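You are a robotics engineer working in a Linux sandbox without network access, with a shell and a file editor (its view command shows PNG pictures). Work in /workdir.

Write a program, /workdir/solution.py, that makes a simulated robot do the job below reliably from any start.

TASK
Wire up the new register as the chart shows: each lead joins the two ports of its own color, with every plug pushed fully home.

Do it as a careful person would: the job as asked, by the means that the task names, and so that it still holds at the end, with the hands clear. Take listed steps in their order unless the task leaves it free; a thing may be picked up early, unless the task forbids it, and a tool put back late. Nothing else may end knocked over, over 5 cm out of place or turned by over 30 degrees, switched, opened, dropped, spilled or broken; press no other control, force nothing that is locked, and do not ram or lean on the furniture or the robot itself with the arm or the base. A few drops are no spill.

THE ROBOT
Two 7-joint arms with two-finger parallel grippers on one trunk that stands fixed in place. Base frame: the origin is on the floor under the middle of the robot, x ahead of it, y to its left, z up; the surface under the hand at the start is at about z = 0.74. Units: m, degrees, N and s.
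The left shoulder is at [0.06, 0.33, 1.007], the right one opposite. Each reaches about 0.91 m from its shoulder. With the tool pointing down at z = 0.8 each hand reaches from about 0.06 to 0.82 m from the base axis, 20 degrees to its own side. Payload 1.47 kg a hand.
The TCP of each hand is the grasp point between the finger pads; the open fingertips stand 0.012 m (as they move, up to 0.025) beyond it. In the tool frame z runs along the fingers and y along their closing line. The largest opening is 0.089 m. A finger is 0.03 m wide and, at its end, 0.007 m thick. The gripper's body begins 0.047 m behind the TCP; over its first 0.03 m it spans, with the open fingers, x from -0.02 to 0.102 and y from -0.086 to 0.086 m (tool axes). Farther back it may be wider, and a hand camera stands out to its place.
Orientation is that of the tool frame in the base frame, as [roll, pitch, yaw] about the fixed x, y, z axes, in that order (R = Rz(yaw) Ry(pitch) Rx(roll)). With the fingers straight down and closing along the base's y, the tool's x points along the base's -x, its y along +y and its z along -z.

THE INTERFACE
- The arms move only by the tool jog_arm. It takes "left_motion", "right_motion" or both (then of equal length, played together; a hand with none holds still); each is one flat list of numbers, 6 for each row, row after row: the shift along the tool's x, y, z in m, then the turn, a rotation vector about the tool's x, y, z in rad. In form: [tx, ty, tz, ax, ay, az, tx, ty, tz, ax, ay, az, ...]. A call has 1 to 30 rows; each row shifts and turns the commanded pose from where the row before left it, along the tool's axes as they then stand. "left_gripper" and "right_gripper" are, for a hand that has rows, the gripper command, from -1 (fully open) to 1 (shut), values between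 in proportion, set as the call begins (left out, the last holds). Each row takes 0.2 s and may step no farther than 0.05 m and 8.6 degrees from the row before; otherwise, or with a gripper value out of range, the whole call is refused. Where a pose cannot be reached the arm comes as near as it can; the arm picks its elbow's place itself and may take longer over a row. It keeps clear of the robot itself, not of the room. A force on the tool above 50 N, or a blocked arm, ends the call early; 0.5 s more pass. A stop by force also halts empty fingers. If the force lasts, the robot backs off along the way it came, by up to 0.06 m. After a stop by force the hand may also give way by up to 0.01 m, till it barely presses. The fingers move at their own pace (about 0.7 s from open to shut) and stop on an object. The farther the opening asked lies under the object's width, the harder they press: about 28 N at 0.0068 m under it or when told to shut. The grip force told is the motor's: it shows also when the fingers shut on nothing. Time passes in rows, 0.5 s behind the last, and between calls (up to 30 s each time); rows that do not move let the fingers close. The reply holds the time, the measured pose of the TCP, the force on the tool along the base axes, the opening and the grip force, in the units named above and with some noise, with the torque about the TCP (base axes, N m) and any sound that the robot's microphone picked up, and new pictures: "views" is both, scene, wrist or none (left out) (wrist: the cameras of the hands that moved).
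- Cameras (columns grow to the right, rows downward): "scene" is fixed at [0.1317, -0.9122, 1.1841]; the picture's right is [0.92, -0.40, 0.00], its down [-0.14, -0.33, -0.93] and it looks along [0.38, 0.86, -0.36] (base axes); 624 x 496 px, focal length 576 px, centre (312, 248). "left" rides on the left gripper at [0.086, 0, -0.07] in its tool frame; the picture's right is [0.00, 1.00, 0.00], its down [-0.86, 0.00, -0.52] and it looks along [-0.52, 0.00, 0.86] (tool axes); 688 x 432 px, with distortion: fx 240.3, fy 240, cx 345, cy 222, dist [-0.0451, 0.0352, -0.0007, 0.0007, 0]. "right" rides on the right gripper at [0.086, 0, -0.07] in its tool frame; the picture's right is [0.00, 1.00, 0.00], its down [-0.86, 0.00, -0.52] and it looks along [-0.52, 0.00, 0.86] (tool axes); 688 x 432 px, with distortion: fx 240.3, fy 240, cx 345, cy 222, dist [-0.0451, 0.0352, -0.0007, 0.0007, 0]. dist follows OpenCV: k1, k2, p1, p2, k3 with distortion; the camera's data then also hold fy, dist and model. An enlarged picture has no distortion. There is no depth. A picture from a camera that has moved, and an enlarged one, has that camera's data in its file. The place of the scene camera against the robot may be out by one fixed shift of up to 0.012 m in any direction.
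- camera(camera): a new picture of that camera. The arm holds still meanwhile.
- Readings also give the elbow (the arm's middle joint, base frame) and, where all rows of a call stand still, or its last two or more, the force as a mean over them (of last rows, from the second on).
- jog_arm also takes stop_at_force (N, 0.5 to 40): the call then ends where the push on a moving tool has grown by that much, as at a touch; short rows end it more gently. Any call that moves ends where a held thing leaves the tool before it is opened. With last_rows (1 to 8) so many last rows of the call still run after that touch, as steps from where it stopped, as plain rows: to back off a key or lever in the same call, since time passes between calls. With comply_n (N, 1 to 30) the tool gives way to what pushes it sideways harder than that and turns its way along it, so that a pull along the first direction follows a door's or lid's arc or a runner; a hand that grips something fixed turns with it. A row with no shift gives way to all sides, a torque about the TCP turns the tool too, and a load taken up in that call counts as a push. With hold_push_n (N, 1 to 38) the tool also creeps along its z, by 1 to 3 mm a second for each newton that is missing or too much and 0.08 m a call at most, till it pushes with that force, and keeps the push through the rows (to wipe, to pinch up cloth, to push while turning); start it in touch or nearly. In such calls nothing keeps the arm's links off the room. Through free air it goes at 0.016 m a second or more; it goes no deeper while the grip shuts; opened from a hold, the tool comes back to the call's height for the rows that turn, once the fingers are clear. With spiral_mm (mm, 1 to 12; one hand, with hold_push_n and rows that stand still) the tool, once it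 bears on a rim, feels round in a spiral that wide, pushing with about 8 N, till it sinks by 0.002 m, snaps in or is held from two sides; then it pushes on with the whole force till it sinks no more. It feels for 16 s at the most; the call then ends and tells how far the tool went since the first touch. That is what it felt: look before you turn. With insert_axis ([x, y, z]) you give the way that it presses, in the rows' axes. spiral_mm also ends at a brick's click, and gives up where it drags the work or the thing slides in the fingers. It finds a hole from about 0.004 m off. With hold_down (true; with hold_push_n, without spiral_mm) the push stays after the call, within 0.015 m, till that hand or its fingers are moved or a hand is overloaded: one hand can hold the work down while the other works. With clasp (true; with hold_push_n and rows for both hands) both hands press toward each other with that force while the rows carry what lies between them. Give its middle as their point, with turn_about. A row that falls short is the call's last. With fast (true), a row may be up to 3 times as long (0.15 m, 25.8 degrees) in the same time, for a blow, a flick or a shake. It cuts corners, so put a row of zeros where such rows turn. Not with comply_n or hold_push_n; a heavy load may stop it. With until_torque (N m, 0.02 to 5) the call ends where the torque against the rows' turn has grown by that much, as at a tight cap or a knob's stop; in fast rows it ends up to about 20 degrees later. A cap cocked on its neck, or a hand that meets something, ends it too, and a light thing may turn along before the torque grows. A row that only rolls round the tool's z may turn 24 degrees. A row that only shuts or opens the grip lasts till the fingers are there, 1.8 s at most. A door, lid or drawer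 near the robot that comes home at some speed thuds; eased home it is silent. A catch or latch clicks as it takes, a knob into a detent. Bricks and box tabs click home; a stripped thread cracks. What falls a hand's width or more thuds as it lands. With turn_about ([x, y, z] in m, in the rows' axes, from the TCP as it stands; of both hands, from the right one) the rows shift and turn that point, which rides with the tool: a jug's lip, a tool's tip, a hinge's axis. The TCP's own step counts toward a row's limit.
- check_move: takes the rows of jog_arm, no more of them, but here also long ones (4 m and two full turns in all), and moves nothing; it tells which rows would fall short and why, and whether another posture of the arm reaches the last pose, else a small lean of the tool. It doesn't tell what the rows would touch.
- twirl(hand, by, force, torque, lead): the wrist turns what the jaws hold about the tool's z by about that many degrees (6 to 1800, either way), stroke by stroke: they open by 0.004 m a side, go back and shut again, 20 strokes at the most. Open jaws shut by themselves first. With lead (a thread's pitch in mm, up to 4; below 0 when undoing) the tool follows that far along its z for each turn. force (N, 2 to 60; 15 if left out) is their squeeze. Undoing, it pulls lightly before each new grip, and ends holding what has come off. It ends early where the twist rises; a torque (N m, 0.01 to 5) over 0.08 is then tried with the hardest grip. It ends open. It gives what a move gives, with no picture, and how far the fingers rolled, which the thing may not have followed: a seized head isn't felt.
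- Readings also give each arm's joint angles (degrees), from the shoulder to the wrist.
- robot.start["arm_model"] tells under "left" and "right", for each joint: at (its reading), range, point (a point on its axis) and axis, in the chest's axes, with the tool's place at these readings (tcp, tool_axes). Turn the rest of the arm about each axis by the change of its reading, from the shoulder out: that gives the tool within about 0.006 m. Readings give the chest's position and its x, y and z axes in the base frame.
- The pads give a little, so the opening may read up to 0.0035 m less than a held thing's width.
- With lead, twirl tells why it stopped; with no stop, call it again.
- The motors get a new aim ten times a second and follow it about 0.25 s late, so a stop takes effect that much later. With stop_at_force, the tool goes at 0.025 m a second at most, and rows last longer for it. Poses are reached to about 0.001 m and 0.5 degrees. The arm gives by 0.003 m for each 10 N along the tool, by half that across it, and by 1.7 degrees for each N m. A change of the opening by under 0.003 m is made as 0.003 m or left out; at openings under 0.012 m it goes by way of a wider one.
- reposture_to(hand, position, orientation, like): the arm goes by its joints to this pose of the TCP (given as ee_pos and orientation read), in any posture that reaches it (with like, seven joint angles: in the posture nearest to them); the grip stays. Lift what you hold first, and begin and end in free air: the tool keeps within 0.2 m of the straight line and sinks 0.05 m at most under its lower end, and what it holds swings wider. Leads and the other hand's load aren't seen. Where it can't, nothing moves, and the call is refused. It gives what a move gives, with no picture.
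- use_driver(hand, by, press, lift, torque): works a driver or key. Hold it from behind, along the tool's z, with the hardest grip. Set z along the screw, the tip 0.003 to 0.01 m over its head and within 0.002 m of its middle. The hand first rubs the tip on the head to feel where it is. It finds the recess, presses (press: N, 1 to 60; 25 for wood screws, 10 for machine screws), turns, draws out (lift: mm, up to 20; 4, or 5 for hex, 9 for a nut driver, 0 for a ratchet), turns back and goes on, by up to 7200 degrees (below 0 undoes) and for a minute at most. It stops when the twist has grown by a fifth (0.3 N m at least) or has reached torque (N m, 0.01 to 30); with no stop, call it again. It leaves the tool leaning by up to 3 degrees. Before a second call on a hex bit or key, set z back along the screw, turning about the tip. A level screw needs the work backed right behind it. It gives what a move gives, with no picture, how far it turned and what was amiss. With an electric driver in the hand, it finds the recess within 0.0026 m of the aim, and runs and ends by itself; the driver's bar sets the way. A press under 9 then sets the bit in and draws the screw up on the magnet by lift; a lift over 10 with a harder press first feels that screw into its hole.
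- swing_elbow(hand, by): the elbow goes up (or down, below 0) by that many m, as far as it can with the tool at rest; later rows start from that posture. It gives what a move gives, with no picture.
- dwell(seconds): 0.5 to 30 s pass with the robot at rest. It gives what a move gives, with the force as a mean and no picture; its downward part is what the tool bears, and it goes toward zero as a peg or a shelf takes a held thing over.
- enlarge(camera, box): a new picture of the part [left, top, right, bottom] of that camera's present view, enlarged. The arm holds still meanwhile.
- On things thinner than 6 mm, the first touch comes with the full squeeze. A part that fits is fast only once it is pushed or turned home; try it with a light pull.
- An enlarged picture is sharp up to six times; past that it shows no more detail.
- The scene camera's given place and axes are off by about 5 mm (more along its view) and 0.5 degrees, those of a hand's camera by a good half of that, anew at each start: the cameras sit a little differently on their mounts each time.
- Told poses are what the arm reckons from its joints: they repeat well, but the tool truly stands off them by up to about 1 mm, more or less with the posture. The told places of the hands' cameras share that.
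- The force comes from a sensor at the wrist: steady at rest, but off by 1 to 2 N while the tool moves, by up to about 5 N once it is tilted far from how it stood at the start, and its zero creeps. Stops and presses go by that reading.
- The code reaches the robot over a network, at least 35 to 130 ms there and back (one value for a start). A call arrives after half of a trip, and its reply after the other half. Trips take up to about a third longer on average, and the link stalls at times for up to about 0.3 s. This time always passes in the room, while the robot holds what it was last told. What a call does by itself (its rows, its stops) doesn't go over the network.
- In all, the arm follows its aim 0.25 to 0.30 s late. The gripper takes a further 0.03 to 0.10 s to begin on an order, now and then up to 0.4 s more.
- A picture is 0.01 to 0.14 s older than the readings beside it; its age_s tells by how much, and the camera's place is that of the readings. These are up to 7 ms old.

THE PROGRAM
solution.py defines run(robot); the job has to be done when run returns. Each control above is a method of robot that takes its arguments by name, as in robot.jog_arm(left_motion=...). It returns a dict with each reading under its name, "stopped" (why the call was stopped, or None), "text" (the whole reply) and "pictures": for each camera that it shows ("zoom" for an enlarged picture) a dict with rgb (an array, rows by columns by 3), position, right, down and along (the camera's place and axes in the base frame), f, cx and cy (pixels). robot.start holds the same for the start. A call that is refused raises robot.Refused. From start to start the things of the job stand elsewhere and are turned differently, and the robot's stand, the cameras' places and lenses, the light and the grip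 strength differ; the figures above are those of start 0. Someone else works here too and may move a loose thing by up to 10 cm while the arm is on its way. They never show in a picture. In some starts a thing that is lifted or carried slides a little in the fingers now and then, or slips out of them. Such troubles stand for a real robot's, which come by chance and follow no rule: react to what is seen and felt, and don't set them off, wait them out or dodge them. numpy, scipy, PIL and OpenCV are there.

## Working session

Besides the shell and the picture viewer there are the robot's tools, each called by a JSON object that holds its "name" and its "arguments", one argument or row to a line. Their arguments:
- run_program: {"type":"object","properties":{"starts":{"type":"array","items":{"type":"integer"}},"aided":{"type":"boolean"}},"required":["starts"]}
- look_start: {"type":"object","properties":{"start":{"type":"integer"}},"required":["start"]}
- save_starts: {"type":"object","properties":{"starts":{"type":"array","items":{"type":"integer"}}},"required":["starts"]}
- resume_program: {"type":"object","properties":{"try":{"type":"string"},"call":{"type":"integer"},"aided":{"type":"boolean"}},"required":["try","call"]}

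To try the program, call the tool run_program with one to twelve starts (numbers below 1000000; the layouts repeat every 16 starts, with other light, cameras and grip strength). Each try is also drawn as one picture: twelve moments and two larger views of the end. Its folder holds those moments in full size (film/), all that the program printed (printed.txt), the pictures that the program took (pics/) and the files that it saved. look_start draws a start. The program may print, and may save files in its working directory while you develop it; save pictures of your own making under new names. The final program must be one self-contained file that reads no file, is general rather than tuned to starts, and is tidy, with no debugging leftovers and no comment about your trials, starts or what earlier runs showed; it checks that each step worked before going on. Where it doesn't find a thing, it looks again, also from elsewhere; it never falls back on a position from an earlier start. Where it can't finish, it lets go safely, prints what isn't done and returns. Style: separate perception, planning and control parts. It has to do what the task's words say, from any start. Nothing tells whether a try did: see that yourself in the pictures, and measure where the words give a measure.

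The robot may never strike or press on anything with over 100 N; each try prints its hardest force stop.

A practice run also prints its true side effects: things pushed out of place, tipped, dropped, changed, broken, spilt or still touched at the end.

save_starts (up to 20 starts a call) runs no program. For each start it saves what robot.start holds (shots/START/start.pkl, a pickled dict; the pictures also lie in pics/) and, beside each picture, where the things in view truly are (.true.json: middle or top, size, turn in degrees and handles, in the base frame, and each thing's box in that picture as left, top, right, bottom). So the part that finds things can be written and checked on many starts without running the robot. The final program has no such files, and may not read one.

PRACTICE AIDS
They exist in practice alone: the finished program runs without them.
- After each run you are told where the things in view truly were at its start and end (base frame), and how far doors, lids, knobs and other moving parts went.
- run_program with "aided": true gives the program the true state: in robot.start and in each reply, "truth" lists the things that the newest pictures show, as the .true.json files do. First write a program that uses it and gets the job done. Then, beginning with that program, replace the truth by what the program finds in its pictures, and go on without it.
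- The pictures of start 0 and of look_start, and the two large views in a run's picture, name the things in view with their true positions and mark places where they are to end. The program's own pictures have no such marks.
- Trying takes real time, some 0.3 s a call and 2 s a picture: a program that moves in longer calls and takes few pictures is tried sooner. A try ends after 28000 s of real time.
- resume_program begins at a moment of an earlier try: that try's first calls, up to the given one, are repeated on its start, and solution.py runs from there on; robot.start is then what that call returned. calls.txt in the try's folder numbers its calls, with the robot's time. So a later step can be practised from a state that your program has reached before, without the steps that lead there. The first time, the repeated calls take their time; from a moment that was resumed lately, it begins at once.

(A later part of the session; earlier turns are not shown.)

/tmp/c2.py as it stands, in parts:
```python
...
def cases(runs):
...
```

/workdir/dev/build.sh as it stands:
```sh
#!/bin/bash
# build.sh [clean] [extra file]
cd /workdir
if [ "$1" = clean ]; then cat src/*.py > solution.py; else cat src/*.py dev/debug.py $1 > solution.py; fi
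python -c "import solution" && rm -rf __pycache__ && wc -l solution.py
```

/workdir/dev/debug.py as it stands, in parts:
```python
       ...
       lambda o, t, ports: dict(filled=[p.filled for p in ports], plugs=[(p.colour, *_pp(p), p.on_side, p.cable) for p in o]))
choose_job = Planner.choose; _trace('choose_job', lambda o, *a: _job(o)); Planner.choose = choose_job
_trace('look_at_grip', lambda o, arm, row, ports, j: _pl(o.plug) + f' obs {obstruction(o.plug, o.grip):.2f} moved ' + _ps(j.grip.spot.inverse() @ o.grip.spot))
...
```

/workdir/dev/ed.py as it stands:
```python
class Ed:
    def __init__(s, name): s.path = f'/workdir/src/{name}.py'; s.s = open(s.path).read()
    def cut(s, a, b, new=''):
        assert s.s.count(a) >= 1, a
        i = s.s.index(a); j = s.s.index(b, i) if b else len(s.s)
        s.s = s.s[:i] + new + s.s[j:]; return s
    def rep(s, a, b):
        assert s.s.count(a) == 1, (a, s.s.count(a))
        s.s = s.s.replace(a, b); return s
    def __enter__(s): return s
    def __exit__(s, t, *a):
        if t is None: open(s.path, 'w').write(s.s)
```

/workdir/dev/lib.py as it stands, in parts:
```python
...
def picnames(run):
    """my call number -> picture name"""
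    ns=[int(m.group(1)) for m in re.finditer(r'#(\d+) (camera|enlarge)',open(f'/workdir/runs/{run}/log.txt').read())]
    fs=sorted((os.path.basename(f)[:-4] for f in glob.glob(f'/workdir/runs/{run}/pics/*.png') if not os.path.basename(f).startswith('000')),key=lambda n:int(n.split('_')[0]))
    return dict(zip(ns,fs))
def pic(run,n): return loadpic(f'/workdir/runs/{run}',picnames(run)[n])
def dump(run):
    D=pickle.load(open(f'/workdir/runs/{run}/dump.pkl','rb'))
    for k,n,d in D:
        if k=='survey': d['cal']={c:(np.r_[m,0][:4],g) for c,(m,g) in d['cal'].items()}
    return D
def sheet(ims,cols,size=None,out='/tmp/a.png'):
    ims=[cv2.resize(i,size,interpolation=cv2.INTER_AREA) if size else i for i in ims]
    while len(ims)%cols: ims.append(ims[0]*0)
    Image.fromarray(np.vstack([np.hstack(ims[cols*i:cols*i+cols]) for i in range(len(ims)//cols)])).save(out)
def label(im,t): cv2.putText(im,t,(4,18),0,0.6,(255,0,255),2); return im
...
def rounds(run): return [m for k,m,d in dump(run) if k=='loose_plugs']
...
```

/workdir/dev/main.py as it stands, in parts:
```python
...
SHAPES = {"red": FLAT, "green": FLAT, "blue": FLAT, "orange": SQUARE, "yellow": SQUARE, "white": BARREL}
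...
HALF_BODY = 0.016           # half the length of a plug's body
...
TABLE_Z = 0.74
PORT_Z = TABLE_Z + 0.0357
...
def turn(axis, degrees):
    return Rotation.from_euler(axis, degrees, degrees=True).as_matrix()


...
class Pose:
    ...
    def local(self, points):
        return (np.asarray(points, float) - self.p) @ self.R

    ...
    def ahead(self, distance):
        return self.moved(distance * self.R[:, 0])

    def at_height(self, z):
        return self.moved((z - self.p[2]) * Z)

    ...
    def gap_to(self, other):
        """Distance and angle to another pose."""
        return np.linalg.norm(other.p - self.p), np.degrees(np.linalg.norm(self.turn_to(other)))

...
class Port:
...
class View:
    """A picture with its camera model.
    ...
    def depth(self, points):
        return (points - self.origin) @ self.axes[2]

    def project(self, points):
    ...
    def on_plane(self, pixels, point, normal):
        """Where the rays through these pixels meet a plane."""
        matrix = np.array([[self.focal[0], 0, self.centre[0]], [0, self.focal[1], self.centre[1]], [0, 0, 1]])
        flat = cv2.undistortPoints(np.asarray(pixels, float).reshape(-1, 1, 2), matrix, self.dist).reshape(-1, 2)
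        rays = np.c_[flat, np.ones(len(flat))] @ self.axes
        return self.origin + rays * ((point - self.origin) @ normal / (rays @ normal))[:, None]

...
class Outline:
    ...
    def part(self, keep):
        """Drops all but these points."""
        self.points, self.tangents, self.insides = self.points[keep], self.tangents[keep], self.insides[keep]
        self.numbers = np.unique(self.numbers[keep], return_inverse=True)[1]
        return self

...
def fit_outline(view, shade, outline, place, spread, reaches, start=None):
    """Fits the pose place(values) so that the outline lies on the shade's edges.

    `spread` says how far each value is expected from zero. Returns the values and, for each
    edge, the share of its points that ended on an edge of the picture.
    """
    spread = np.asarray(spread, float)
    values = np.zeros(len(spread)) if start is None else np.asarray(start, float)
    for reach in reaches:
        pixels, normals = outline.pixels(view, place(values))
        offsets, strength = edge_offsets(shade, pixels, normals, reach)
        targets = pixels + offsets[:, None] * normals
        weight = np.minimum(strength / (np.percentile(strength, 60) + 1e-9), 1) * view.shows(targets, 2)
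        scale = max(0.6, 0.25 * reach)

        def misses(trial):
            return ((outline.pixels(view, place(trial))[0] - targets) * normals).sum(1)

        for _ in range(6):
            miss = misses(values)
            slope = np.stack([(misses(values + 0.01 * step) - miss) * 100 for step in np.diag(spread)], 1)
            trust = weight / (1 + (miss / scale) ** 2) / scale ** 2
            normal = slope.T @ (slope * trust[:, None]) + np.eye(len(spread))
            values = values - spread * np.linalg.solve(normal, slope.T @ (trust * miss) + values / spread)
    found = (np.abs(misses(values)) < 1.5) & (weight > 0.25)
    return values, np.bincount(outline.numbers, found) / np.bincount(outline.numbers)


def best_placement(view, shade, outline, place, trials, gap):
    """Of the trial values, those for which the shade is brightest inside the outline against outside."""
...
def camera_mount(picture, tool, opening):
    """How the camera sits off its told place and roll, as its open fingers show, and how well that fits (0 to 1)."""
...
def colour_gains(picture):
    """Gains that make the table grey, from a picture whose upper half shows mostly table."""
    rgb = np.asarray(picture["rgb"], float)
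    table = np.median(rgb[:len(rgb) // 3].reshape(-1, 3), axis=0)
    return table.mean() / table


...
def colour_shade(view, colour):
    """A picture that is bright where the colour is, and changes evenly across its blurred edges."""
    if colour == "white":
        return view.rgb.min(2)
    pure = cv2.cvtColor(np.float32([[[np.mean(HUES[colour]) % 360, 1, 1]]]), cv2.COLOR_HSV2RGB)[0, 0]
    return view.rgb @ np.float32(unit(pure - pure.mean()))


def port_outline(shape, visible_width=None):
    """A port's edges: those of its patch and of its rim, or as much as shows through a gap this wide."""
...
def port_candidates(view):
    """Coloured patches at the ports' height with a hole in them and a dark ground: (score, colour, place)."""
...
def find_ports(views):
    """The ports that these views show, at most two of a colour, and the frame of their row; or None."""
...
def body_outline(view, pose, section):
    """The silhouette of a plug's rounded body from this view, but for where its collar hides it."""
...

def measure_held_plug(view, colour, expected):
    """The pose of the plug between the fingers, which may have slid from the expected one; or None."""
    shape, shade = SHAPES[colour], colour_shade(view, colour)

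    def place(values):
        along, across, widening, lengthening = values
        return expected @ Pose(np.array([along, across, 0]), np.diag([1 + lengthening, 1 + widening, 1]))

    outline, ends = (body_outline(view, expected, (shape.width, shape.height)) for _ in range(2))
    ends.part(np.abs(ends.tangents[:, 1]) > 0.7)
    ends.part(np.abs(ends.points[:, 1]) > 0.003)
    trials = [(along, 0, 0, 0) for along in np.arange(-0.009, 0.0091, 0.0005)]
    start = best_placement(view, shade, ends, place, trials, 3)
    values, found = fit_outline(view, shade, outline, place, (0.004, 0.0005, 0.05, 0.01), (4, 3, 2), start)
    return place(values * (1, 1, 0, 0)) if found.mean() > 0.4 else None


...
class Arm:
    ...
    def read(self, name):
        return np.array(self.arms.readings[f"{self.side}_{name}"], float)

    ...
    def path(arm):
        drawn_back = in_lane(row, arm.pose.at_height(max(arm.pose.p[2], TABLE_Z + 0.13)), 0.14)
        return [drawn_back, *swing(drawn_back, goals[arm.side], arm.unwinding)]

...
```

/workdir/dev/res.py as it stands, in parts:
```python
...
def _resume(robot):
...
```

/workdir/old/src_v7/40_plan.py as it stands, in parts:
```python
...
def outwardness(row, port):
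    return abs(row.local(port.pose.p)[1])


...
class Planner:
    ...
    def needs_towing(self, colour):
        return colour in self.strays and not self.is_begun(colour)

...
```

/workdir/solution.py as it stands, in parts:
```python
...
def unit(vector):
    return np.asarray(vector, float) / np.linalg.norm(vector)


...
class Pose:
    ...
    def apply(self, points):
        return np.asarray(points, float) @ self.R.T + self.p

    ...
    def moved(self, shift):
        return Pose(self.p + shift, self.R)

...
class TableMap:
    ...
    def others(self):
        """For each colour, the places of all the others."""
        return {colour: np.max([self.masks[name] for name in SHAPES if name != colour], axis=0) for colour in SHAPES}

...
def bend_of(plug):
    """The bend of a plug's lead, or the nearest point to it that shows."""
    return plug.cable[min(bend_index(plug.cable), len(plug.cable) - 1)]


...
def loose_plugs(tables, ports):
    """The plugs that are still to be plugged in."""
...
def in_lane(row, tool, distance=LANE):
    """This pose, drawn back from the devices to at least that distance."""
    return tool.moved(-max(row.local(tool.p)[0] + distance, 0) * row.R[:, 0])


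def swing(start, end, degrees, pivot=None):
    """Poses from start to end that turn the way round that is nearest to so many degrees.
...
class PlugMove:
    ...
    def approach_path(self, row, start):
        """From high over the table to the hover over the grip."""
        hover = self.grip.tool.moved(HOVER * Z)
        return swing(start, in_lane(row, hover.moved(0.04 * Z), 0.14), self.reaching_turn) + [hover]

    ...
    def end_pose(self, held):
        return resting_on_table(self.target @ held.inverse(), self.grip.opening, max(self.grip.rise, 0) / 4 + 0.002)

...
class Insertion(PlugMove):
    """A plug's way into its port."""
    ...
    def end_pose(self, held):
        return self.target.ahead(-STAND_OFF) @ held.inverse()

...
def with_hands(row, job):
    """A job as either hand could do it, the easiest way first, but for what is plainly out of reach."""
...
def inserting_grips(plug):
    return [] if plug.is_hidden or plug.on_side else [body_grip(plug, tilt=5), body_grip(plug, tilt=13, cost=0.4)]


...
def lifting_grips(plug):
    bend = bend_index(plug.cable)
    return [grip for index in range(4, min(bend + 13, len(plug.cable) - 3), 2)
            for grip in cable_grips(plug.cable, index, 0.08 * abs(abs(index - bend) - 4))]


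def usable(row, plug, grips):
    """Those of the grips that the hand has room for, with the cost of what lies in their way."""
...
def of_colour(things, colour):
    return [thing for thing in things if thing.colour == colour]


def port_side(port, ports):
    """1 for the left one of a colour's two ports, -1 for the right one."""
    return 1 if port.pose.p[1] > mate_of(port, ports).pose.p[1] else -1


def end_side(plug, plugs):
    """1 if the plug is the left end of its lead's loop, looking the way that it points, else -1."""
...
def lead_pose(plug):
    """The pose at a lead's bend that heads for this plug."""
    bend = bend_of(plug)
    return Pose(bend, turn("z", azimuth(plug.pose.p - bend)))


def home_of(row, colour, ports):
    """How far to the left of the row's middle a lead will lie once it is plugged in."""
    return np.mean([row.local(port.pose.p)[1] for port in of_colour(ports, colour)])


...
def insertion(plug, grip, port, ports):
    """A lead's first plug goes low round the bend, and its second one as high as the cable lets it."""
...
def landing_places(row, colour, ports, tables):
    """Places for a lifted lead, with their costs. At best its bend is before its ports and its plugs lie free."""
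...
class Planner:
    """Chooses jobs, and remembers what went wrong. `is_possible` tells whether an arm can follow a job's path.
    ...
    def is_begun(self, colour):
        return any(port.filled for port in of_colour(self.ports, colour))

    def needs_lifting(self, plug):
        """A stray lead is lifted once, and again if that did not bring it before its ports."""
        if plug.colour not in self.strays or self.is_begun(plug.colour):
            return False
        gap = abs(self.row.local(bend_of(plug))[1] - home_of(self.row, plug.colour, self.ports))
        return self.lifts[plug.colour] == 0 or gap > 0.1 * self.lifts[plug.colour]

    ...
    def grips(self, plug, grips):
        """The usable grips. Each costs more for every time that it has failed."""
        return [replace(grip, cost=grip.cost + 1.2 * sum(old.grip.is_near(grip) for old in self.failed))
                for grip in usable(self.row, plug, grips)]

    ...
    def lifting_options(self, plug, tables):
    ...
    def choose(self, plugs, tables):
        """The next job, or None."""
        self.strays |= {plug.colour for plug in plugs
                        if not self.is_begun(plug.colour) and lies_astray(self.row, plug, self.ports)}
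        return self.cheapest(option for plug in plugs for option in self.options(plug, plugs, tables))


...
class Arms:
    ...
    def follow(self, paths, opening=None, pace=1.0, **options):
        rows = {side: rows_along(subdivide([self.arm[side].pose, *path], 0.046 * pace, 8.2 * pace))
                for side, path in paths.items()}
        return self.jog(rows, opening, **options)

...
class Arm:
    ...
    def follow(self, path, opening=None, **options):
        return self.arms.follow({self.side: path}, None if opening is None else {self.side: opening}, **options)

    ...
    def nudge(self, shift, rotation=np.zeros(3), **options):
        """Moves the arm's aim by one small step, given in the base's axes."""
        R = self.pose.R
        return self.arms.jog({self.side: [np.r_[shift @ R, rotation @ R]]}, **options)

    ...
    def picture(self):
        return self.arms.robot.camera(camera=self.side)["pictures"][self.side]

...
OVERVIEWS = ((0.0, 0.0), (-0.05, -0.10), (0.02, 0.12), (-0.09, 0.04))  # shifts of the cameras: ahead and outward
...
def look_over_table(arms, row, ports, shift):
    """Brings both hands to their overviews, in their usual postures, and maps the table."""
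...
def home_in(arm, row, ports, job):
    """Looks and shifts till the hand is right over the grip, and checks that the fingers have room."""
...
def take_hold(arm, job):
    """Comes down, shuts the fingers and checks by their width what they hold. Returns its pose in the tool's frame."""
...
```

```bash
cd /workdir; cat > /tmp/p1.py <<'E'
import sys; sys.path.insert(0,'/workdir/dev')
from lib import *
P={'yellow':(-423,-112),'orange':(-317,-68),'green':(-207,-24),'red':(20,215),'blue':(63,332),'white':(107,423)}
for r in sorted(glob.glob('/workdir/runs/02[67]_*')):
    run=os.path.basename(r); S=[d for k,n,d in dump(run) if k=='survey'][0]; row=Pose(*S['row'])
    ps=sorted((row.local(p)[1]*1000,c) for c,p,R in S['ports'])
    e=np.array([y-min(P[c],key=lambda v:abs(v-y)) for y,c in ps])
    print(run,np.round(e-np.median(e),0).astype(int).tolist())
E
python /tmp/p1.py; grep -h "measure_port" runs/027_start25/log.txt | cut -c1-120 | head -24; grep -c "measure_port: None" runs/02[67]*/log.txt | tr '\n' ' '
```

```text
026_start1 [2, 0, 0, 0, -2, -2, 0, 0, 0, 0, 1, -1]
026_start11 [2, 1, 0, 0, -1, -1, -2, -1, 1, 1, 1, 0]
026_start12 [1, 0, 0, 0, 0, 0, 0, 1, 1, 0, 1, 0]
026_start13 [0, -1, 0, 0, 1, 1, 1, 3, 0, 0, -1, -2]
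026_start3 [2, 0, 0, 0, -1, -1, -1, 0, 0, 0, 1, 0]
026_start4 [1, 0, 0, 0, 0, 0, -1, 0, 3, 2, -4, 2]
026_start8 [1, 0, 0, 0, 0, -1, -1, -1, 3, 3, 3, 2]
026_start9 [0, 0, 0, 0, 0, 0, 0, 1, 0, 1, 1, -1]
027_start17 [1, 0, 0, 0, 0, 0, -1, 0, 0, 0, 1, 0]
027_start19 [-1, -1, 0, 0, 1, 1, 2, -5, 4, 5, -2, -2]
027_start20 [2, 0, 0, 0, 0, -1, -1, 0, 0, 0, 0, -1]
027_start24 [1, 0, 0, 0, 0, 0, 3, 0, 2, 0, -2, -3]
027_start25 [1, 0, 0, -9, 0, -6, 1, 2, -3, -1, 0, -1]
027_start27 [1, 0, 0, 0, 0, -2, -1, 0, 0, 0, 1, 0]
027_start28 [1, -1, 0, 0, 0, 0, 0, 1, 1, 2, -3, -2]
027_start29 [0, -1, 0, 1, 1, 1, 0, 1, 1, 0, -1, -2]
measure_port: [-1.3, 0.5, 0.0] [0.0, 0.0, 0.0] at [601.7, -520.1, 775.7] [0.0, 0.0, -0.0] (0.1s)
measure_port: [-3.0, 2.1, 0.0] [0.0, 0.0, 0.0] at [600.4, 325.6, 775.7] [0.0, 0.0, -0.0] (0.1s)
measure_port: [-1.7, 0.4, 0.0] [0.0, 0.0, 0.0] at [601.3, -305.1, 775.7] [0.0, 0.0, -0.0] (0.1s)
measure_port: [-0.8, 2.7, 0.0] [0.0, 0.0, 0.0] at [602.5, 117.9, 775.7] [0.0, 0.0, -0.0] (0.1s)
measure_port: [-1.7, 4.5, 0.0] [0.0, 0.0, 0.0] at [601.5, 10.2, 775.7] [0.0, 0.0, -0.0] (0.1s)
measure_port: [-1.6, 0.3, 0.0] [0.0, 0.0, 0.0] at [601.6, -77.8, 775.7] [0.0, 0.0, -0.0] (0.1s)
measure_port: None at None (0.1s)
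measure_port: [-3.6, 7.1, 0.0] [0.0, 0.0, 0.0] at [599.6, -121.8, 775.7] [0.0, 0.0, -0.0] (0.1s)
measure_port: None at None (0.1s)
measure_port: None at None (0.1s)
measure_port: None at None (0.1s)
measure_port: None at None (0.1s)
measure_port: [-3.8, 1.7, 0.0] [0.0, 0.0, 0.0] at [599.4, -217.5, 775.7] [0.0, 0.0, -0.0] (0.1s)
measure_port: [1.4, 7.5, 0.0] [0.0, 0.0, 0.0] at [600.7, -210.0, 775.7] [0.0, 0.0, -0.0] (0.1s)
measure_port: [-0.3, 0.3, 0.0] [0.0, 0.0, 0.0] at [600.4, -209.7, 775.7] [0.0, 0.0, -0.0] (0.1s)
measure_port: [-3.2, 2.6, 0.0] [0.0, 0.0, 0.0] at [600.2, 235.7, 775.7] [0.0, 0.0, -0.0] (0.1s)
measure_port: [0.6, 0.1, 0.0] [0.0, 0.0, 0.0] at [600.7, 235.8, 775.7] [0.0, 0.0, -0.0] (0.1s)
measure_port: [-1.4, 0.4, 0.0] [0.0, 0.0, 0.0] at [601.8, -33.6, 775.7] [0.0, 0.0, -0.0] (0.1s)
measure_port: [-1.4, 0.6, 0.0] [0.0, 0.0, 0.0] at [601.7, -414.9, 775.7] [0.0, 0.0, -0.0] (0.1s)
measure_port: [0.0, -0.2, 0.0] [0.0, 0.0, 0.0] at [601.7, -415.2, 775.7] [0.0, 0.0, -0.0] (0.1s)
measure_port: [-0.3, 0.0, 0.0] [0.0, 0.0, 0.0] at [601.4, -415.2, 775.7] [0.0, 0.0, -0.0] (0.1s)
measure_port: [0.2, -0.0, 0.0] [0.0, 0.0, 0.0] at [601.6, -415.2, 775.7] [0.0, 0.0, -0.0] (0.1s)
measure_port: [0.2, 0.3, 0.0] [0.0, 0.0, 0.0] at [601.8, -414.8, 775.7] [0.0, 0.0, -0.0] (0.1s)
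measure_port: [-0.5, -0.2, 0.0] [0.0, 0.0, 0.0] at [601.3, -415.0, 775.7] [0.0, 0.0, -0.0] (0.1s)
runs/026_start1/log.txt:0 runs/026_start11/log.txt:0 runs/026_start12/log.txt:0 runs/026_start13/log.txt:0 runs/026_start3/log.txt:0 runs/026_start4/log.txt:0 runs/026_start8/log.txt:0 runs/026_start9/log.txt:0 runs/027_start17/log.txt:0 runs/027_start19/log.txt:0 runs/027_start20/log.txt:0 runs/027_start24/log.txt:0 runs/027_start25/log.txt:5 runs/027_start27/log.txt:1 runs/027_start28/log.txt:0 runs/027_start29/log.txt:0 
```

```bash
cd /workdir; cat > /tmp/e.py <<'E'
import sys; sys.path.insert(0,'/workdir/dev')
from ed import Ed
with Ed('20_ports') as e:
    e.cut('def find_ports(views):','def measure_port','''def find_ports(views):
    """The ports that these views show, at most two of a colour, and the frame of their row; or None."""
    sightings = []
    for view in views:
        for score, colour, place in port_candidates(view):
            shift, found = fit_outline(view, colour_shade(view, colour), port_outline(SHAPES[colour]),
                                       lambda values: Pose(place + values), (0.006, 0.006, 0.0003), (3, 2, 2))
            if found[:4].mean() > 0.6:
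                sightings.append((score * view.focal[0] / view.depth(place), colour, place + shift, view))
    places = np.array([sighting[2] for sighting in sightings]).reshape(-1, 3)
    lines = [np.polyfit([a[1], b[1]], [a[0], b[0]], 1) for a, b in itertools.combinations(places, 2)
             if abs(a[1] - b[1]) > max(0.15, 3 * abs(a[0] - b[0]))]
    if not lines:
        return None
    in_row = max((np.abs(np.polyval(line, places[:, 1]) - places[:, 0]) < 0.009 for line in lines), key=np.sum)
    line = np.polyfit(places[in_row, 1], places[in_row, 0], 1)
    middle = (places[in_row, 1].min() + places[in_row, 1].max()) / 2
    row = Pose(np.array([np.polyval(line, middle), middle, TABLE_Z]), turn("z", -np.degrees(np.arctan(line[0]))))
    ports = []
    for _, colour, place, view in sorted(itertools.compress(sightings, in_row), key=lambda sighting: -sighting[0]):
        pose = Pose(view.on_plane(view.project(place), row.p, row.R[:, 0])[0], row.R).at_height(PORT_Z)
        is_new = all(port.pose.gap_to(pose)[0] > 0.025 for port in ports)
        if is_new and sum(port.colour == colour for port in ports) < 2:
            ports.append(Port(colour, pose))
    return ports, row


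''')
    e.rep('''    steps = np.arange(-0.007, 0.0071, 0.0007)
    start = best_placement(view, shade, outline, place, itertools.product(steps, steps, [0.0]), 2.5)
    values, found = fit_outline(view, shade, outline, place, (0.004, 0.004, 0.01)''','''    steps = np.arange(-0.007, 0.0071, 0.0007)
    start = best_placement(view, shade, outline, place, itertools.product(steps, 1.5 * steps, [0.0]), 2.5)
    values, found = fit_outline(view, shade, outline, place, (0.004, 0.004, 0.01)''')
E
python /tmp/e.py; cat > /tmp/p2.py <<'E'
import sys; sys.path.insert(0,'/tmp')
from c2 import *
P={'yellow':(-423,-112),'orange':(-317,-68),'green':(-207,-24),'red':(20,215),'blue':(63,332),'white':(107,423)}
for r in sorted(glob.glob('/workdir/runs/02[67]_*')):
    run=os.path.basename(r); cal={}
    for _,n,side,p,tool,w in cases([run]):
        m,f=camera_mount(p,tool,w)
        if side not in cal or f>cal[side][2]: cal[side]=(m,colour_gains(p),f)
    L=open(r+'/log.txt').read()
    V=[View(pic(run,int(n)),*cal[s][:2]) for n,s in re.findall(r"#(\d+) camera {'camera': '(\w+)'",L.split('survey:')[0])]
    ports,row=find_ports(V)
    fin={}
    for k,n,d in dump(run):
        if k=='measure_port' and d['out']: fin[(d['colour'],round(d['out'][0][1]/0.03))]=d['out'][0]
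    e=[]
    for p in sorted(ports,key=lambda p:p.pose.p[1]):
        c=[q for (col,_),q in fin.items() if col==p.colour and abs(q[1]-p.pose.p[1])<0.02]
        if c: e.append((p.pose.p-c[-1])[:2]*1000)
    e=np.round(e).astype(int)
    print(run,len(V),len(ports),'x',e[:,0].tolist(),'y',e[:,1].tolist())
E
python /tmp/p2.py
```

```text
026_start1 2 12 x [0, -1, 0, -1, -2, -1, -1, -1, -1, -1, -2, -2] y [-1, 0, 0, -1, -2, -2, -1, -1, -1, -1, -2, -2]
026_start11 2 12 x [-2, -2, -2, -2, -2, -2, -2, -2, -2, -2] y [-1, -1, -2, -1, -2, -2, -3, -2, -2, -3]
026_start12 2 12 x [-1, 0, 0, -2, -2, 0, 0, 1, 1, 1, 0, 0] y [-2, -1, -1, 0, 0, 0, -1, -1, -1, -1, 0, 0]
026_start13 2 12 x [-1, -1, 0, -1, -2, -1, -2, -3, -3, -2, -4] y [-1, 0, -1, -1, -1, -3, -3, -4, -1, -1, -1]
026_start3 2 12 x [1, 1, 1, 1, 0, -1, 0, 0, 0, -1, -2, -2] y [-1, -1, 0, 0, 0, 0, 0, 0, 0, 0, 0, -2]
026_start4 2 12 x [-1, -1, -1, -1, -3, -2, 0, 0, 0, 0] y [-1, -1, -1, -2, -1, -1, -1, 0, 1, 0]
026_start8 2 12 x [0, -1, 1, 1, 0, 0, 1, 1, 1, 1, 1, 0] y [-2, -1, -2, -2, -1, -1, -1, -1, 1, 1, 1, 1]
026_start9 2 12 x [-1, -2, -2, -1, -2, -1, -1, -1, -1] y [-1, -1, -1, -1, -2, -2, -1, 0, -1]
027_start17 2 12 x [0, 0, 1, 1, 0, 0, 0, 0, 0] y [-2, -1, -1, -3, -1, -3, -2, -2, -1]
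027_start19 2 12 x [4, 4, 3, 2, 2, 2, 2, 2, 2, 2, 2, 1] y [-2, -1, 0, 0, 1, 1, 1, 1, 2, 2, -3, -2]
027_start20 2 12 x [-1, -1, -1, -1, -1, -1, -1, 0, -1, -2, -1] y [0, 0, 0, 0, 0, 0, 0, 0, -1, 0, 0]
027_start24 2 12 x [0, 0, 0, 1, 6, 4, 0, 0, 0, 0, 3, 3] y [-2, -2, -2, -3, 2, 2, -4, -5, -5, -1, 3, 3]
027_start25 2 12 x [1, 1, 1, 2, 2, 3, 1, 1, 1, 0, 2, 2] y [-2, -1, 0, 0, 0, -4, 1, -3, -3, -2, -3, -2]
027_start27 2 12 x [-2, -1, 0, -2, -1, 0, 0, 0, 1, -1, 0] y [-1, -1, -1, 1, -1, -1, -1, -1, -1, 0, 0]
027_start28 2 12 x [-2, 0, -9, -9, -8, -1, -1, -1, -8, -9, -8] y [0, 0, 2, 2, 2, 0, 0, 1, 0, 0, 0]
027_start29 2 12 x [0, -1, 1, 1, 1, 0, -5, -5, -5, 0, -1] y [-1, -1, -2, -5, -4, -4, -3, -2, -2, -2, -3]
```

```bash
cd /workdir; cat > /tmp/h4.py <<'E'
import sys; sys.path.insert(0,'/workdir/dev')
from lib import *
def meas(view,colour,expected):
    shape, shade = SHAPES[colour], colour_shade(view, colour)
    section=(shape.width, shape.height)
    def place(v):
        along,across,up,pitch=v[:4]
        return expected @ Pose(np.array([along,across,up+HALF_BODY*abs(np.sin(np.radians(pitch)))]), turn('y',pitch))
    ends = body_outline(view, expected, section)
    ends.part(np.abs(ends.tangents[:, 1]) > 0.7)
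    ends.part(np.abs(ends.points[:, 1]) > 0.002)
    trials = [(along, 0, 0, p) for along in np.arange(-0.009, 0.0091, 0.0007) for p in range(-24,25,3)]
    start = best_placement(view, shade, ends, place, trials, 3)
    values, found = fit_outline(view, shade, body_outline(view, place(start), section), place, (0.005, 0.0005, 0.0015, 12), (6,4, 3, 2), start)
    tip=expected.local(place(values).ahead(HALF_BODY+shape.tip).p)-[HALF_BODY+shape.tip,0,0]
    return values,found.mean(),tip
if __name__=='__main__':
  for run in sys.argv[1:]:
    D=dump(run); S=[d for k,m,d in D if k=='survey'][0]; L=open(f'/workdir/runs/{run}/log.txt').read(); out=[]
    firsts={int(m.group(1)) for b in L.split('choose_job') for m in [re.search(r'#(\d+) enlarge[^\n]*\nmeasure_held',b)] if m}
    for k,n,d in D:
        if k=='measure_held_plug' and n in firsts:
            side=re.search(rf"#{n} enlarge {{'camera': '(\w+)'",L).group(1); e=Pose(*d['expected'])
            v,f,tip=meas(View(pic(run,n),*S['cal'][side]),d['colour'],e)
            ok=re.search(r'push_home: (\w)',L[L.index(f'#{n} enlarge'):]).group(1)
            out.append(f"{side[0]}{d['colour'][0]}{'' if ok=='T' else '!'} {v[0]*1000:.0f},{v[2]*1000:.0f},p{v[3]:.0f},t{tip[2]*1000:.0f}|")
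    print(run[4:],*out)
E
python /tmp/h4.py 026_start1 026_start3 026_start4 026_start8 026_start12 026_start13 027_start17 027_start19 027_start20 027_start25 027_start27
```

```text
start1 ry 3,-3,p-3,t-1| lw -1,0,p26,t-4| rr 3,-4,p-3,t-1| lg 4,-4,p-4,t-1| rw -1,0,p24,t-4| rr 3,-4,p-3,t-1| ry 5,-5,p-6,t-1| ro 3,-4,p-4,t-0| lo -2,2,p3,t1| rg 5,-3,p8,t-5| lb -3,3,p-18,t16| rb 4,-5,p-4,t-2|
start3 ry 3,-4,p-4,t-1| rr 1,-2,p-8,t4| rg 2,-2,p-2,t-1| lw -1,-0,p21,t-4| rg 6,-2,p-19,t11| rw 1,-2,p7,t-3| rr 4,-6,p-7,t-1| ry 3,-4,p-5,t-0| lb 2,-2,p-2,t-1| rb 11,-6,p-20,t8| ro 2,-2,p-0,t-2| ro 3,-1,p-2,t1|
start4 ry 1,-1,p-3,t1| lw -2,0,p23,t-3| rr 1,-1,p-1,t-1| rg 4,-5,p-4,t-2| rw -1,0,p16,t-2| rr 2,-5,p-12,t3| ry -1,1,p2,t1| lg 3,-4,p-4,t-1| ro 1,-2,p-2,t-0| lo -1,1,p0,t1|
start8 ry 2,-2,p-2,t-1| rr -7,-2,p-17,t10| rg 2,-1,p-1,t-1| lw -2,1,p28,t-4| rw -0,-1,p27,t-5| rr 5,-6,p-4,t-2| ry -2,2,p-15,t13| lg 4,-5,p-4,t-2| lb 1,-1,p-1,t-0| rb 2,-2,p-2,t-1| ro 2,-3,p-3,t-1| lo 3,-3,p-4,t-0|
start12 ry 1,-2,p-2,t-0| lw -1,0,p22,t-3| rr 2,-3,p-3,t-1| rg 3,-4,p-10,t3| rw 6,2,p-5,t6| ly 2,-2,p-3,t0| lg 6,-6,p-31,t16| rr 3,-2,p-2,t-0| ro -1,-3,p-23,t15| lo 2,-2,p-3,t0| lb 1,-2,p-27,t16| rb 4,-5,p-4,t-2|
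start13 ry 2,-1,p-2,t0| lr 0,-4,p-15,t7| lg 10,-4,p-19,t9| lw -2,1,p28,t-3| rw -1,0,p19,t-3| ly 2,-2,p-2,t0| rr 2,-3,p-9,t4| lg 4,-6,p-7,t-1| ro -0,-2,p-4,t2| ro 1,-1,p-2,t0| lb! -4,0,p-8,t6|
start17 ry -3,-2,p-28,t19| lw -1,0,p24,t-3| rr 3,-5,p-6,t-1| lg -3,-4,p-34,t19| rw -7,-0,p-11,t8| rr 5,1,p-12,t10| ry 2,-3,p-3,t-1| lb! 6,2,p-6,t6| rb 6,3,p-8,t9| rg 4,-5,p-4,t-2|
start19 ry 2,-3,p-4,t0| lw! -1,-2,p24,t-6| rr 4,-5,p-4,t-2| rg -4,0,p-27,t19| rg 6,-1,p-14,t9| ry 2,-4,p-7,t2| rw 0,-0,p8,t-1| rr 4,-5,p-4,t-2| rb 2,-3,p-4,t0| ro 2,-3,p-3,t-0| lb 2,-1,p-9,t5| ro -2,-1,p-27,t19|
start20 ry 1,-1,p-0,t-1| lw 0,-1,p23,t-4| rr 5,-7,p-13,t3| lg 10,-6,p-26,t12| rr 5,-5,p-4,t-3| ry! -0,-1,p-7,t5| rg 1,0,p-0,t0| rw -2,1,p19,t-2| lb 2,-1,p-1,t-0| rb 1,0,p0,t-0| ro! 1,-1,p-10,t6|
start25 ry 1,-1,p-1,t-0| lw -4,3,p14,t0| rg 8,-2,p-15,t9| rr 3,-2,p-2,t-0| rw -1,0,p31,t-5| rr 8,-6,p-26,t12| lg! -3,-1,p-26,t17| ry! -1,1,p2,t1| ry -2,-1,p-21,t15| lb! 5,-3,p-20,t11| rb 9,-3,p-18,t10| ro! 2,-2,p-12,t7| ro! 5,3,p-3,t6| lo 1,-1,p-2,t0|
start27 ry 1,-1,p-2,t-0| lw -2,1,p27,t-4| rr 2,-2,p-1,t-1| rg 3,-5,p-11,t2| rw 1,-1,p22,t-4| rr 1,-2,p-3,t1| ly 1,-2,p-2,t-0| lg 3,-5,p-7,t-0| lb 0,1,p-20,t15| rb 2,-2,p-1,t-1| ro! 2,-2,p-12,t8| ro 1,3,p-8,t9| lo! 2,1,p-9,t8|
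```

```bash
cd /workdir; grep -n "choose_job\|SETBACK\|force" runs/026_start4/log.txt | grep -v "stop_at_force.*  $" | awk -F: '$1>520' | cut -c1-230 | sed -n 1,24p; python - <<'E'
import sys; sys.path.insert(0,'/workdir/dev')
from lib import *
run='026_start4'; R=rounds(run); print(R)
ims=[label(np.ascontiguousarray(cv2.resize(pic(run,m)['rgb'][20:260,40:460],None,fx=1.5,fy=1.5,interpolation=cv2.INTER_CUBIC)),f'{run} #{m}') for m in [R[0],R[8]]+R[12:16]]
sheet(ims,3)
E
cat dev/res.py
```

```text
521:choose_job: left blue[404.0, 207.0]h64 body[402.0, 203.0] t5 c0.00 -> Tow [584.0, 228.0]h-0 turns -116 -64 cost 0.12 (0.0s)
528:take_hold: SETBACK the fingers did not get a clean hold
531:do_job: SETBACK the fingers did not get a clean hold
541:choose_job: left blue[405.0, 207.0]h68 CABLE[392.0, 159.0] t0 rev c0.36 -> PlugMove [385.0, 237.0]h68 turns 88 -0 cost 0.03 (0.1s)
546:   #417 t773.7 jog1 L [395.7, 153.2, 765.3] [179.9, -0.1, 88.1] F[-0.1, -0.1, 1.0] w17.2 {'stop_at_force': 4.0}  stopped in row 1 (left hand): the force on the tool changed by as much as was asked; the commanded pose now lies 
561:choose_job: left blue[358.0, 207.0]h81 body[358.0, 202.0] t5 c0.00 -> Tow [584.0, 228.0]h-0 turns -99 -81 cost 0.10 (0.0s)
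570:   #434 t819.5 jog24 L [370.4, 235.6, 926.8] [180.0, 5.0, -106.8] F[1.5, -4.7, -1.2] w18.0 q[13.0, -26.0, 7.0, 149.0, -2.0, 58.0, -87.0] {'stop_at_force': 6.0}  stopped in row 6 (left hand): the force on the tool changed by as
576:do_job: SETBACK it was held back on the way
586:choose_job: left blue[365.0, 216.0]h81 CABLE[366.0, 167.0] t0 c0.36 -> PlugMove [360.0, 186.0]h81 turns -72 -0 cost 0.02 (0.1s)
591:   #450 t852.0 jog1 L [368.2, 169.7, 765.4] [180.0, 0.2, -72.2] F[0.0, -0.1, 0.9] w17.2 {'stop_at_force': 4.0}  stopped in row 1 (left hand): the force on the tool changed by as much as was asked; the commanded pose now lies o
592:   #451 t853.0 jog1 L [368.2, 169.6, 765.4] [-180.0, 0.2, -72.1] F[-0.1, -0.1, 1.2] w17.2 {'stop_at_force': 4.0}  stopped in row 1 (left hand): the force on the tool changed by as much as was asked; the commanded pose now lies
593:   #452 t854.0 jog1 L [368.4, 169.3, 765.4] [-180.0, 0.2, -72.6] F[0.0, -0.1, 0.3] w17.2 {'stop_at_force': 4.0}  stopped in row 1 (left hand): the force on the tool changed by as much as was asked; the commanded pose now lies 
594:   #453 t855.2 jog1 L [368.3, 169.2, 765.3] [-179.9, 0.2, -72.3] F[-0.2, -0.2, 0.8] w17.2 {'stop_at_force': 4.0}  stopped in row 1 (left hand): the force on the tool changed by as much as was asked; the commanded pose now lies
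609:choose_job: left blue[351.0, 184.0]h86 body[350.0, 179.0] t5 c0.00 -> Tow [584.0, 228.0]h-0 turns -94 -86 cost 0.09 (0.0s)
618:   #470 t898.9 jog24 L [369.8, 233.5, 945.7] [-179.7, 4.7, -106.1] F[1.2, -4.2, -1.0] w18.0 q[-2.0, -30.0, 20.0, 147.0, 6.0, 61.0, -93.0] {'stop_at_force': 6.0}  stopped in row 7 (left hand): the force on the tool changed by a
624:do_job: SETBACK it was held back on the way
[11, 41, 72, 106, 137, 165, 197, 227, 260, 293, 304, 323, 357, 380, 398, 409, 426, 442, 462]
"""res.py run call [extra.py] : builds solution.py so that it goes on from that call of an earlier try."""
import sys, pickle, base64, subprocess, numpy as np
run, call = sys.argv[1], int(sys.argv[2])
D = pickle.load(open(f'/workdir/runs/{run}/dump.pkl', 'rb'))
S = [d for k, n, d in D if k == 'survey'][0]
filled = [d for k, n, d in D if k == 'loose_plugs' and n <= call + 3][-1]['filled']
st = pickle.load(open('/workdir/shots/0/start.pkl', 'rb'))
st = {k: v for k, v in st.items() if k not in ('text', 'truth')}
st['pictures'] = {c: {k: v for k, v in p.items() if k != 'rgb'} for c, p in st['pictures'].items()}
easy = ([d for k, n, d in D if k == 'easy'] or [{}])[0]
blob = base64.b64encode(pickle.dumps((S, filled, st, easy))).decode()
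open('/tmp/resume.py', 'w').write(f'''
import base64
def _resume(robot):
    S, filled, st, easy = pickle.loads(base64.b64decode("{blob}"))
    for p in st['pictures'].values(): p['rgb'] = np.zeros((432, 688, 3), 'u1')
    now, robot.start = robot.start, st
    arms = Arms(robot); arms.readings = robot.dwell(seconds=0.5)
    for c, m in arms.arm.items(): m.shift, m.gains = S['cal'][c]; m.easy_posture = easy.get(c)
    row = Pose(*S['row']); ports = [Port(c, Pose(p, R), f) for (c, p, R), f in zip(S['ports'], filled)]
    _DUMP.append(('survey', 0, S)); _DUMP.append(('easy', 0, easy))
    return arms, row, ports
def _run(robot):
    arms, row, ports = _resume(robot)
    wire_up(arms, row, ports)
    print('open ports', [p.colour for p in ports if not p.filled])
''' + (open(sys.argv[3]).read() if len(sys.argv) > 3 else ''))
subprocess.run(['/workdir/dev/build.sh', '/tmp/resume.py'])
```

View /tmp/a.png

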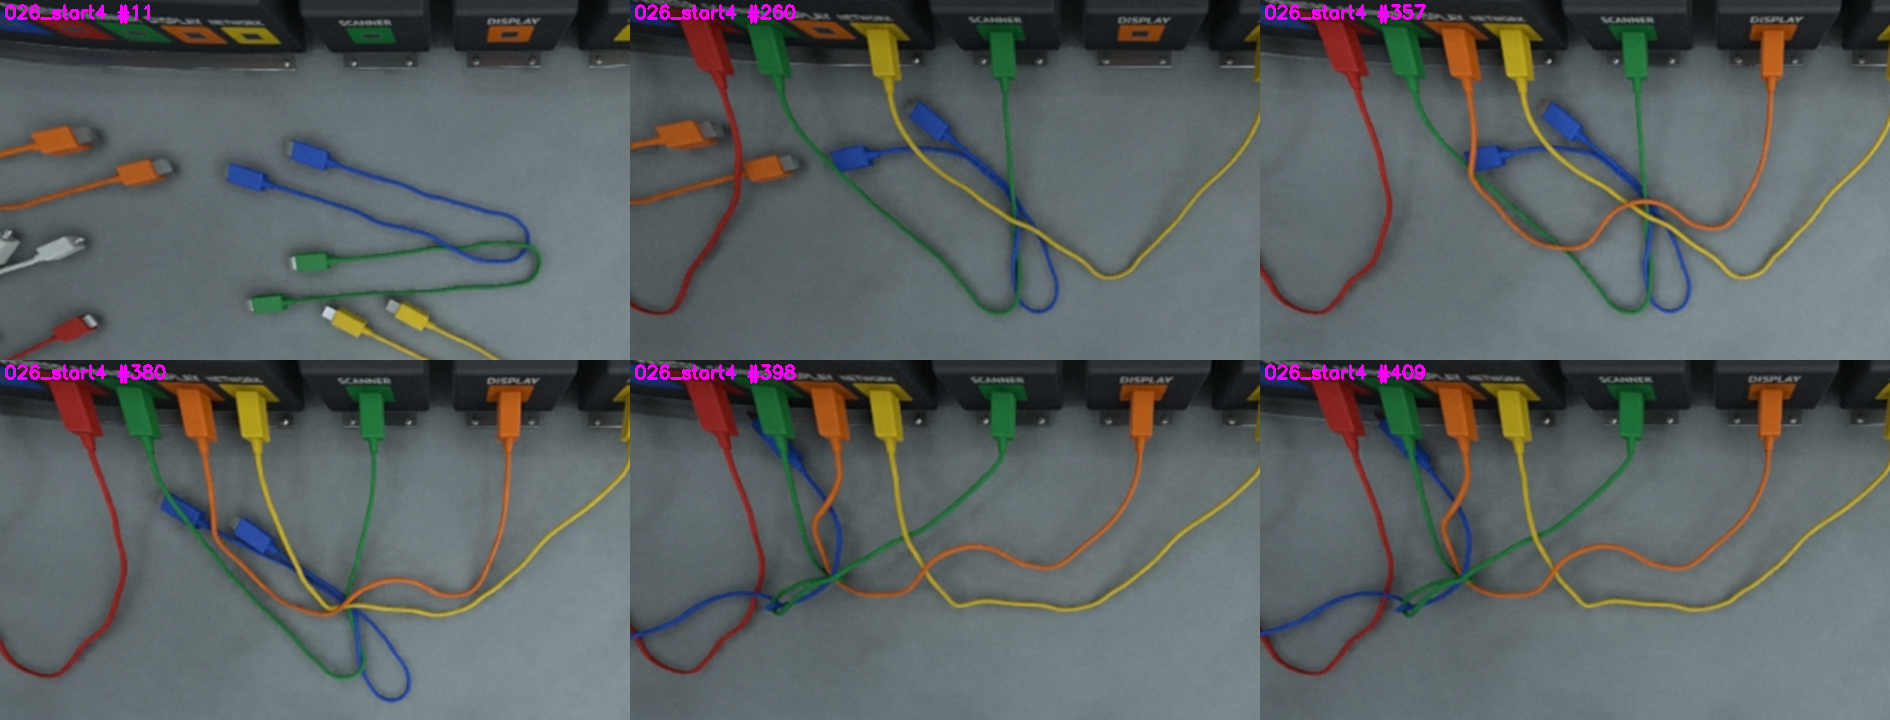

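```bash
cd /workdir; cp -r src old/src_v8; cat > /tmp/e.py <<'E'
import sys; sys.path.insert(0,'/workdir/dev')
from ed import Ed
with Ed('40_plan') as e:
    e.rep('''LIFT = 0.32                         # from this height a lead that is held by its bend hangs free
STAND_OFF = 0.030 ''','''TOW = np.array([-0.22, 0.06, 0.28])  # the far end of a tow: before, beyond and above the port
STAND_OFF = 0.038 ''')
    e.cut('''@dataclass
class Lift(PlugMove):''','''@dataclass
class Haul''','''@dataclass
class Tow(Insertion):
    """The way of a stray lead's first plug: up and past its port, to draw the lead out from under the others."""

    def far_end(self, end):
        """The pose at which the hand turns back, and its turn against the pose at the port."""
        onward = -np.sign(self.port.pose.local(self.start.p)[1])
        return Pose(self.port.pose.apply(TOW * (1, onward, 1)), end.turned(60 * onward).R), 60 * onward

    def carrying_path(self, row, lifted, end):
        far, turned = self.far_end(end)
        first, above = in_lane(row, lifted), end.at_height(lifted.p[2])
        out, back = swing(first, far, self.carrying_turn + turned), swing(far, in_lane(row, above), -turned)
        return [first, *out, *back, above, end]

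    def key_poses(self):
        far, turned = self.far_end(self.end_pose(self.held))
        return [(far, self.carrying_turn + turned), *super().key_poses()]


''')
    e.cut('def lifting_grips(plug):','def usable(')
    e.cut('def lead_pose(plug):','def lies_astray','''def outwardness(row, port):
    return abs(row.local(port.pose.p)[1])


''')
    e.rep('''    return np.sign(home_of(row, plug.colour, ports)) * row.local(bend_of(plug))[1] < -0.1''','''    home = np.mean([row.local(port.pose.p)[1] for port in of_colour(ports, plug.colour)])
    return np.sign(home) * row.local(bend_of(plug))[1] < -0.1''')
    e.rep('def insertion(plug, grip, port, ports):','def insertion(plug, grip, port, ports, kind=Insertion):')
    e.rep('job = Insertion(plug, grip, plug.pose, port.seat','job = kind(plug, grip, plug.pose, port.seat')
    e.cut('def landing_places(','def resting_places')
    e.rep('self.detours, self.rolls, self.lifts = Counter(), Counter(), Counter()','self.detours, self.rolls = Counter(), Counter()')
    e.rep('''        elif isinstance(job, Lift) and not setback:
            self.lifts[colour] += 1
''','')
    e.cut('    def needs_lifting(self, plug):','    def grips(self','''    def needs_towing(self, colour):
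        return colour in self.strays and not self.is_begun(colour)

    def port_for(self, plug, plugs):
        """The port that is left; else for a stray lead the outer one; else the one on the plug's side of the loop."""
        free = [port for port in of_colour(self.ports, plug.colour) if not port.filled]
        if plug.colour in self.strays:
            return max(free, key=lambda port: outwardness(self.row, port))
        return max(free, key=lambda port: port_side(port, self.ports) * end_side(plug, plugs))

''')
    e.rep('''        for grip in self.grips(plug, inserting_grips(plug)):
            for job in with_hands(self.row, insertion(plug, grip, port, self.ports)):''','''        kind = Tow if self.needs_towing(plug.colour) else Insertion
        for grip in self.grips(plug, inserting_grips(plug)):
            for job in with_hands(self.row, insertion(plug, grip, port, self.ports, kind)):''')
    e.cut('    def lifting_options(','    def hauling_options')
    e.rep('''Stray leads come last, one after the other: they have to
        be lifted out from under''','''Stray leads come last, one after the other: they have to
        be drawn out from under''')
    e.rep('''        if plug.colour in self.strays and not self.is_begun(plug.colour) and not self.lifts[plug.colour]:
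            return cost + 14
''','''        if plug.colour in self.strays:
            return cost + 20 * self.needs_towing(plug.colour)
''')
    e.cut('        if self.needs_lifting(plug):','        order_cost = self.order_cost')
E
python /tmp/e.py; sed -i "s/m.shift, m.gains = S\['cal'\]\[c\]/m.mount, m.gains = np.r_[S['cal'][c][0], 0][:4], S['cal'][c][1]/" dev/res.py
cat > /tmp/x1.py <<'E'
def _run(robot):
    arms, row, ports = _resume(robot)
    planner = Planner(row, ports, lambda j: True); planner.strays = {'blue'}
    tables = look_over_table(arms, row, ports, OVERVIEWS[0])
    plugs = [p for p in loose_plugs(tables, ports) if p.pose.p[1] > 0.1]
    job = planner.choose(plugs, tables); arm = arms.arm[job.side]
    arm.follow(job.approach_path(row, arm.pose), job.grip.opening)
    job = home_in(arm, row, ports, job); held = take_hold(arm, job)
    arm.follow([arm.pose.moved(0.05 * Z)]); rest = arm.force
    other = arms.arm['right']
    d = unit([0, 1, 0.5]); out = []
    for i in range(40):
        arm.nudge(0.01 * d); f = np.linalg.norm(arm.force - rest); out.append(round(f, 1))
        if i % 4 == 0: other.picture()
        if f > 24 or arm.width < 0.01: break
    other.picture()
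    print(out, arm.width)
E
python dev/res.py 026_start4 426 /tmp/x1.py; python -m pyflakes solution.py 2>&1 | head; grep -n "bend_index" src/*.py
```

```text
1866 solution.py
python3.13: No module named pyflakes
src/30_plugs.py:228:def bend_index(cable):
src/30_plugs.py:236:    return plug.cable[min(bend_index(plug.cable), len(plug.cable) - 1)]
```

{"name": "resume_program", "arguments": {
  "try": "026_start4",
  "call": 426,
  "aided": true
}}

```text
start 4: the program ran to its end; ended at 839 s after 48 calls; force stops 0; side effects: blue till lead b is still touched; picture: runs/028_start4/film.png
truly, at the start (base frame, m): white lead middle [0.348, 0.159, 0.753]; white plug middle [0.43, 0.02, 0.746], turned -85.0 degrees; white plug middle [0.429, 0.075, 0.746], turned 102.0 degrees; blue lead middle [0.458, -0.337, 0.743]; blue plug middle [0.496, -0.173, 0.745], turned -18.0 degrees; blue plug middle [0.515, -0.236, 0.745], turned -20.0 degrees; red lead middle [0.269, 0.195, 0.724]; red plug middle [0.346, 0.033, 0.745], turned -155.0 degrees; red plug middle [0.334, 0.138, 0.746], turned -162.0 degrees; green lead middle [0.401, -0.342, 0.743]; green plug middle [0.372, -0.176, 0.745], turned 4.0 degrees; green plug middle [0.415, -0.227, 0.745], turned 3.0 degrees; orange lead middle [0.48, 0.094, 0.743]; orange plug middle [0.501, -0.076, 0.747], turned -167.0 degrees; orange plug middle [0.527, -0.014, 0.747], turned -167.0 degrees; yellow lead middle [0.282, -0.411, 0.736]
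truly, at the end (base frame, m): white lead middle [0.472, 0.177, 0.759]; white plug middle [0.584, 0.01, 0.776], turned -91.0 degrees; white plug middle [0.584, 0.325, 0.776], turned -59.0 degrees; blue lead middle [0.43, 0.181, 0.863]; blue plug middle [0.505, -0.081, 0.813], turned -169.0 degrees; blue plug middle [0.362, 0.438, 0.92], turned -6.0 degrees; red lead middle [0.451, 0.026, 0.753]; red plug middle [0.583, -0.078, 0.776], turned -90.0 degrees; red plug middle [0.583, 0.118, 0.776], turned -90.0 degrees; green lead middle [0.521, -0.129, 0.799]; green plug middle [0.583, -0.122, 0.776], turned -90.0 degrees; green plug middle [0.582, -0.303, 0.777], turned -96.0 degrees; orange lead middle [0.524, -0.205, 0.795]; orange plug middle [0.585, -0.165, 0.777], turned -93.0 degrees; orange plug middle [0.585, -0.414, 0.776], turned -93.0 degrees; yellow lead middle [0.479, -0.338, 0.766]
[np.float64(0.4), np.float64(0.3), np.float64(0.6), np.float64(2.1), np.float64(4.5), np.float64(6.6), np.float64(7.9), np.float64(7.8), np.float64(7.8), np.float64(8.5), np.float64(8.2), np.float64(8.3), np.float64(8.4), np.float64(5.3), np.float64(1.3), np.float64(1.2), np.float64(1.4), np.float64(0.9), np.float64(1.2), np.float64(2.6), np.float64(3.4), np.float64(5.3), np.float64(8.1), np.float64(12.4), np.float64(18.3), np.float64(24.0), np.float64(16.6), np.float64(24.0), np.float64(30.3)] 0.0187
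clock 839.2 calls 48
```

```bash
cd /workdir; ls runs/028_start4/pics | tr '\n' ' ' | tail -c 400; python - <<'E'
import sys; sys.path.insert(0,'/workdir/dev')
from lib import *
fs=sorted(glob.glob('/workdir/runs/028_start4/pics/*_right.png'))[-9:]
ims=[label(np.ascontiguousarray(cv2.resize(np.array(Image.open(f).convert('RGB'))[0:260,0:400],None,fx=1.5,fy=1.5,interpolation=cv2.INTER_CUBIC)),os.path.basename(f)) for f in fs]
sheet(ims,3)
E
```

```text
472_right.json 472_right.png 475_left.json 475_left.png 476_right.json 476_right.png 479_zoom.json 479_zoom.png 485_right.json 485_right.png 490_right.json 490_right.png 495_right.json 495_right.png 500_right.json 500_right.png 505_right.json 505_right.png 510_right.json 510_right.png 515_right.json 515_right.png 520_right.json 520_right.png 521_right.json 521_right.png 
```

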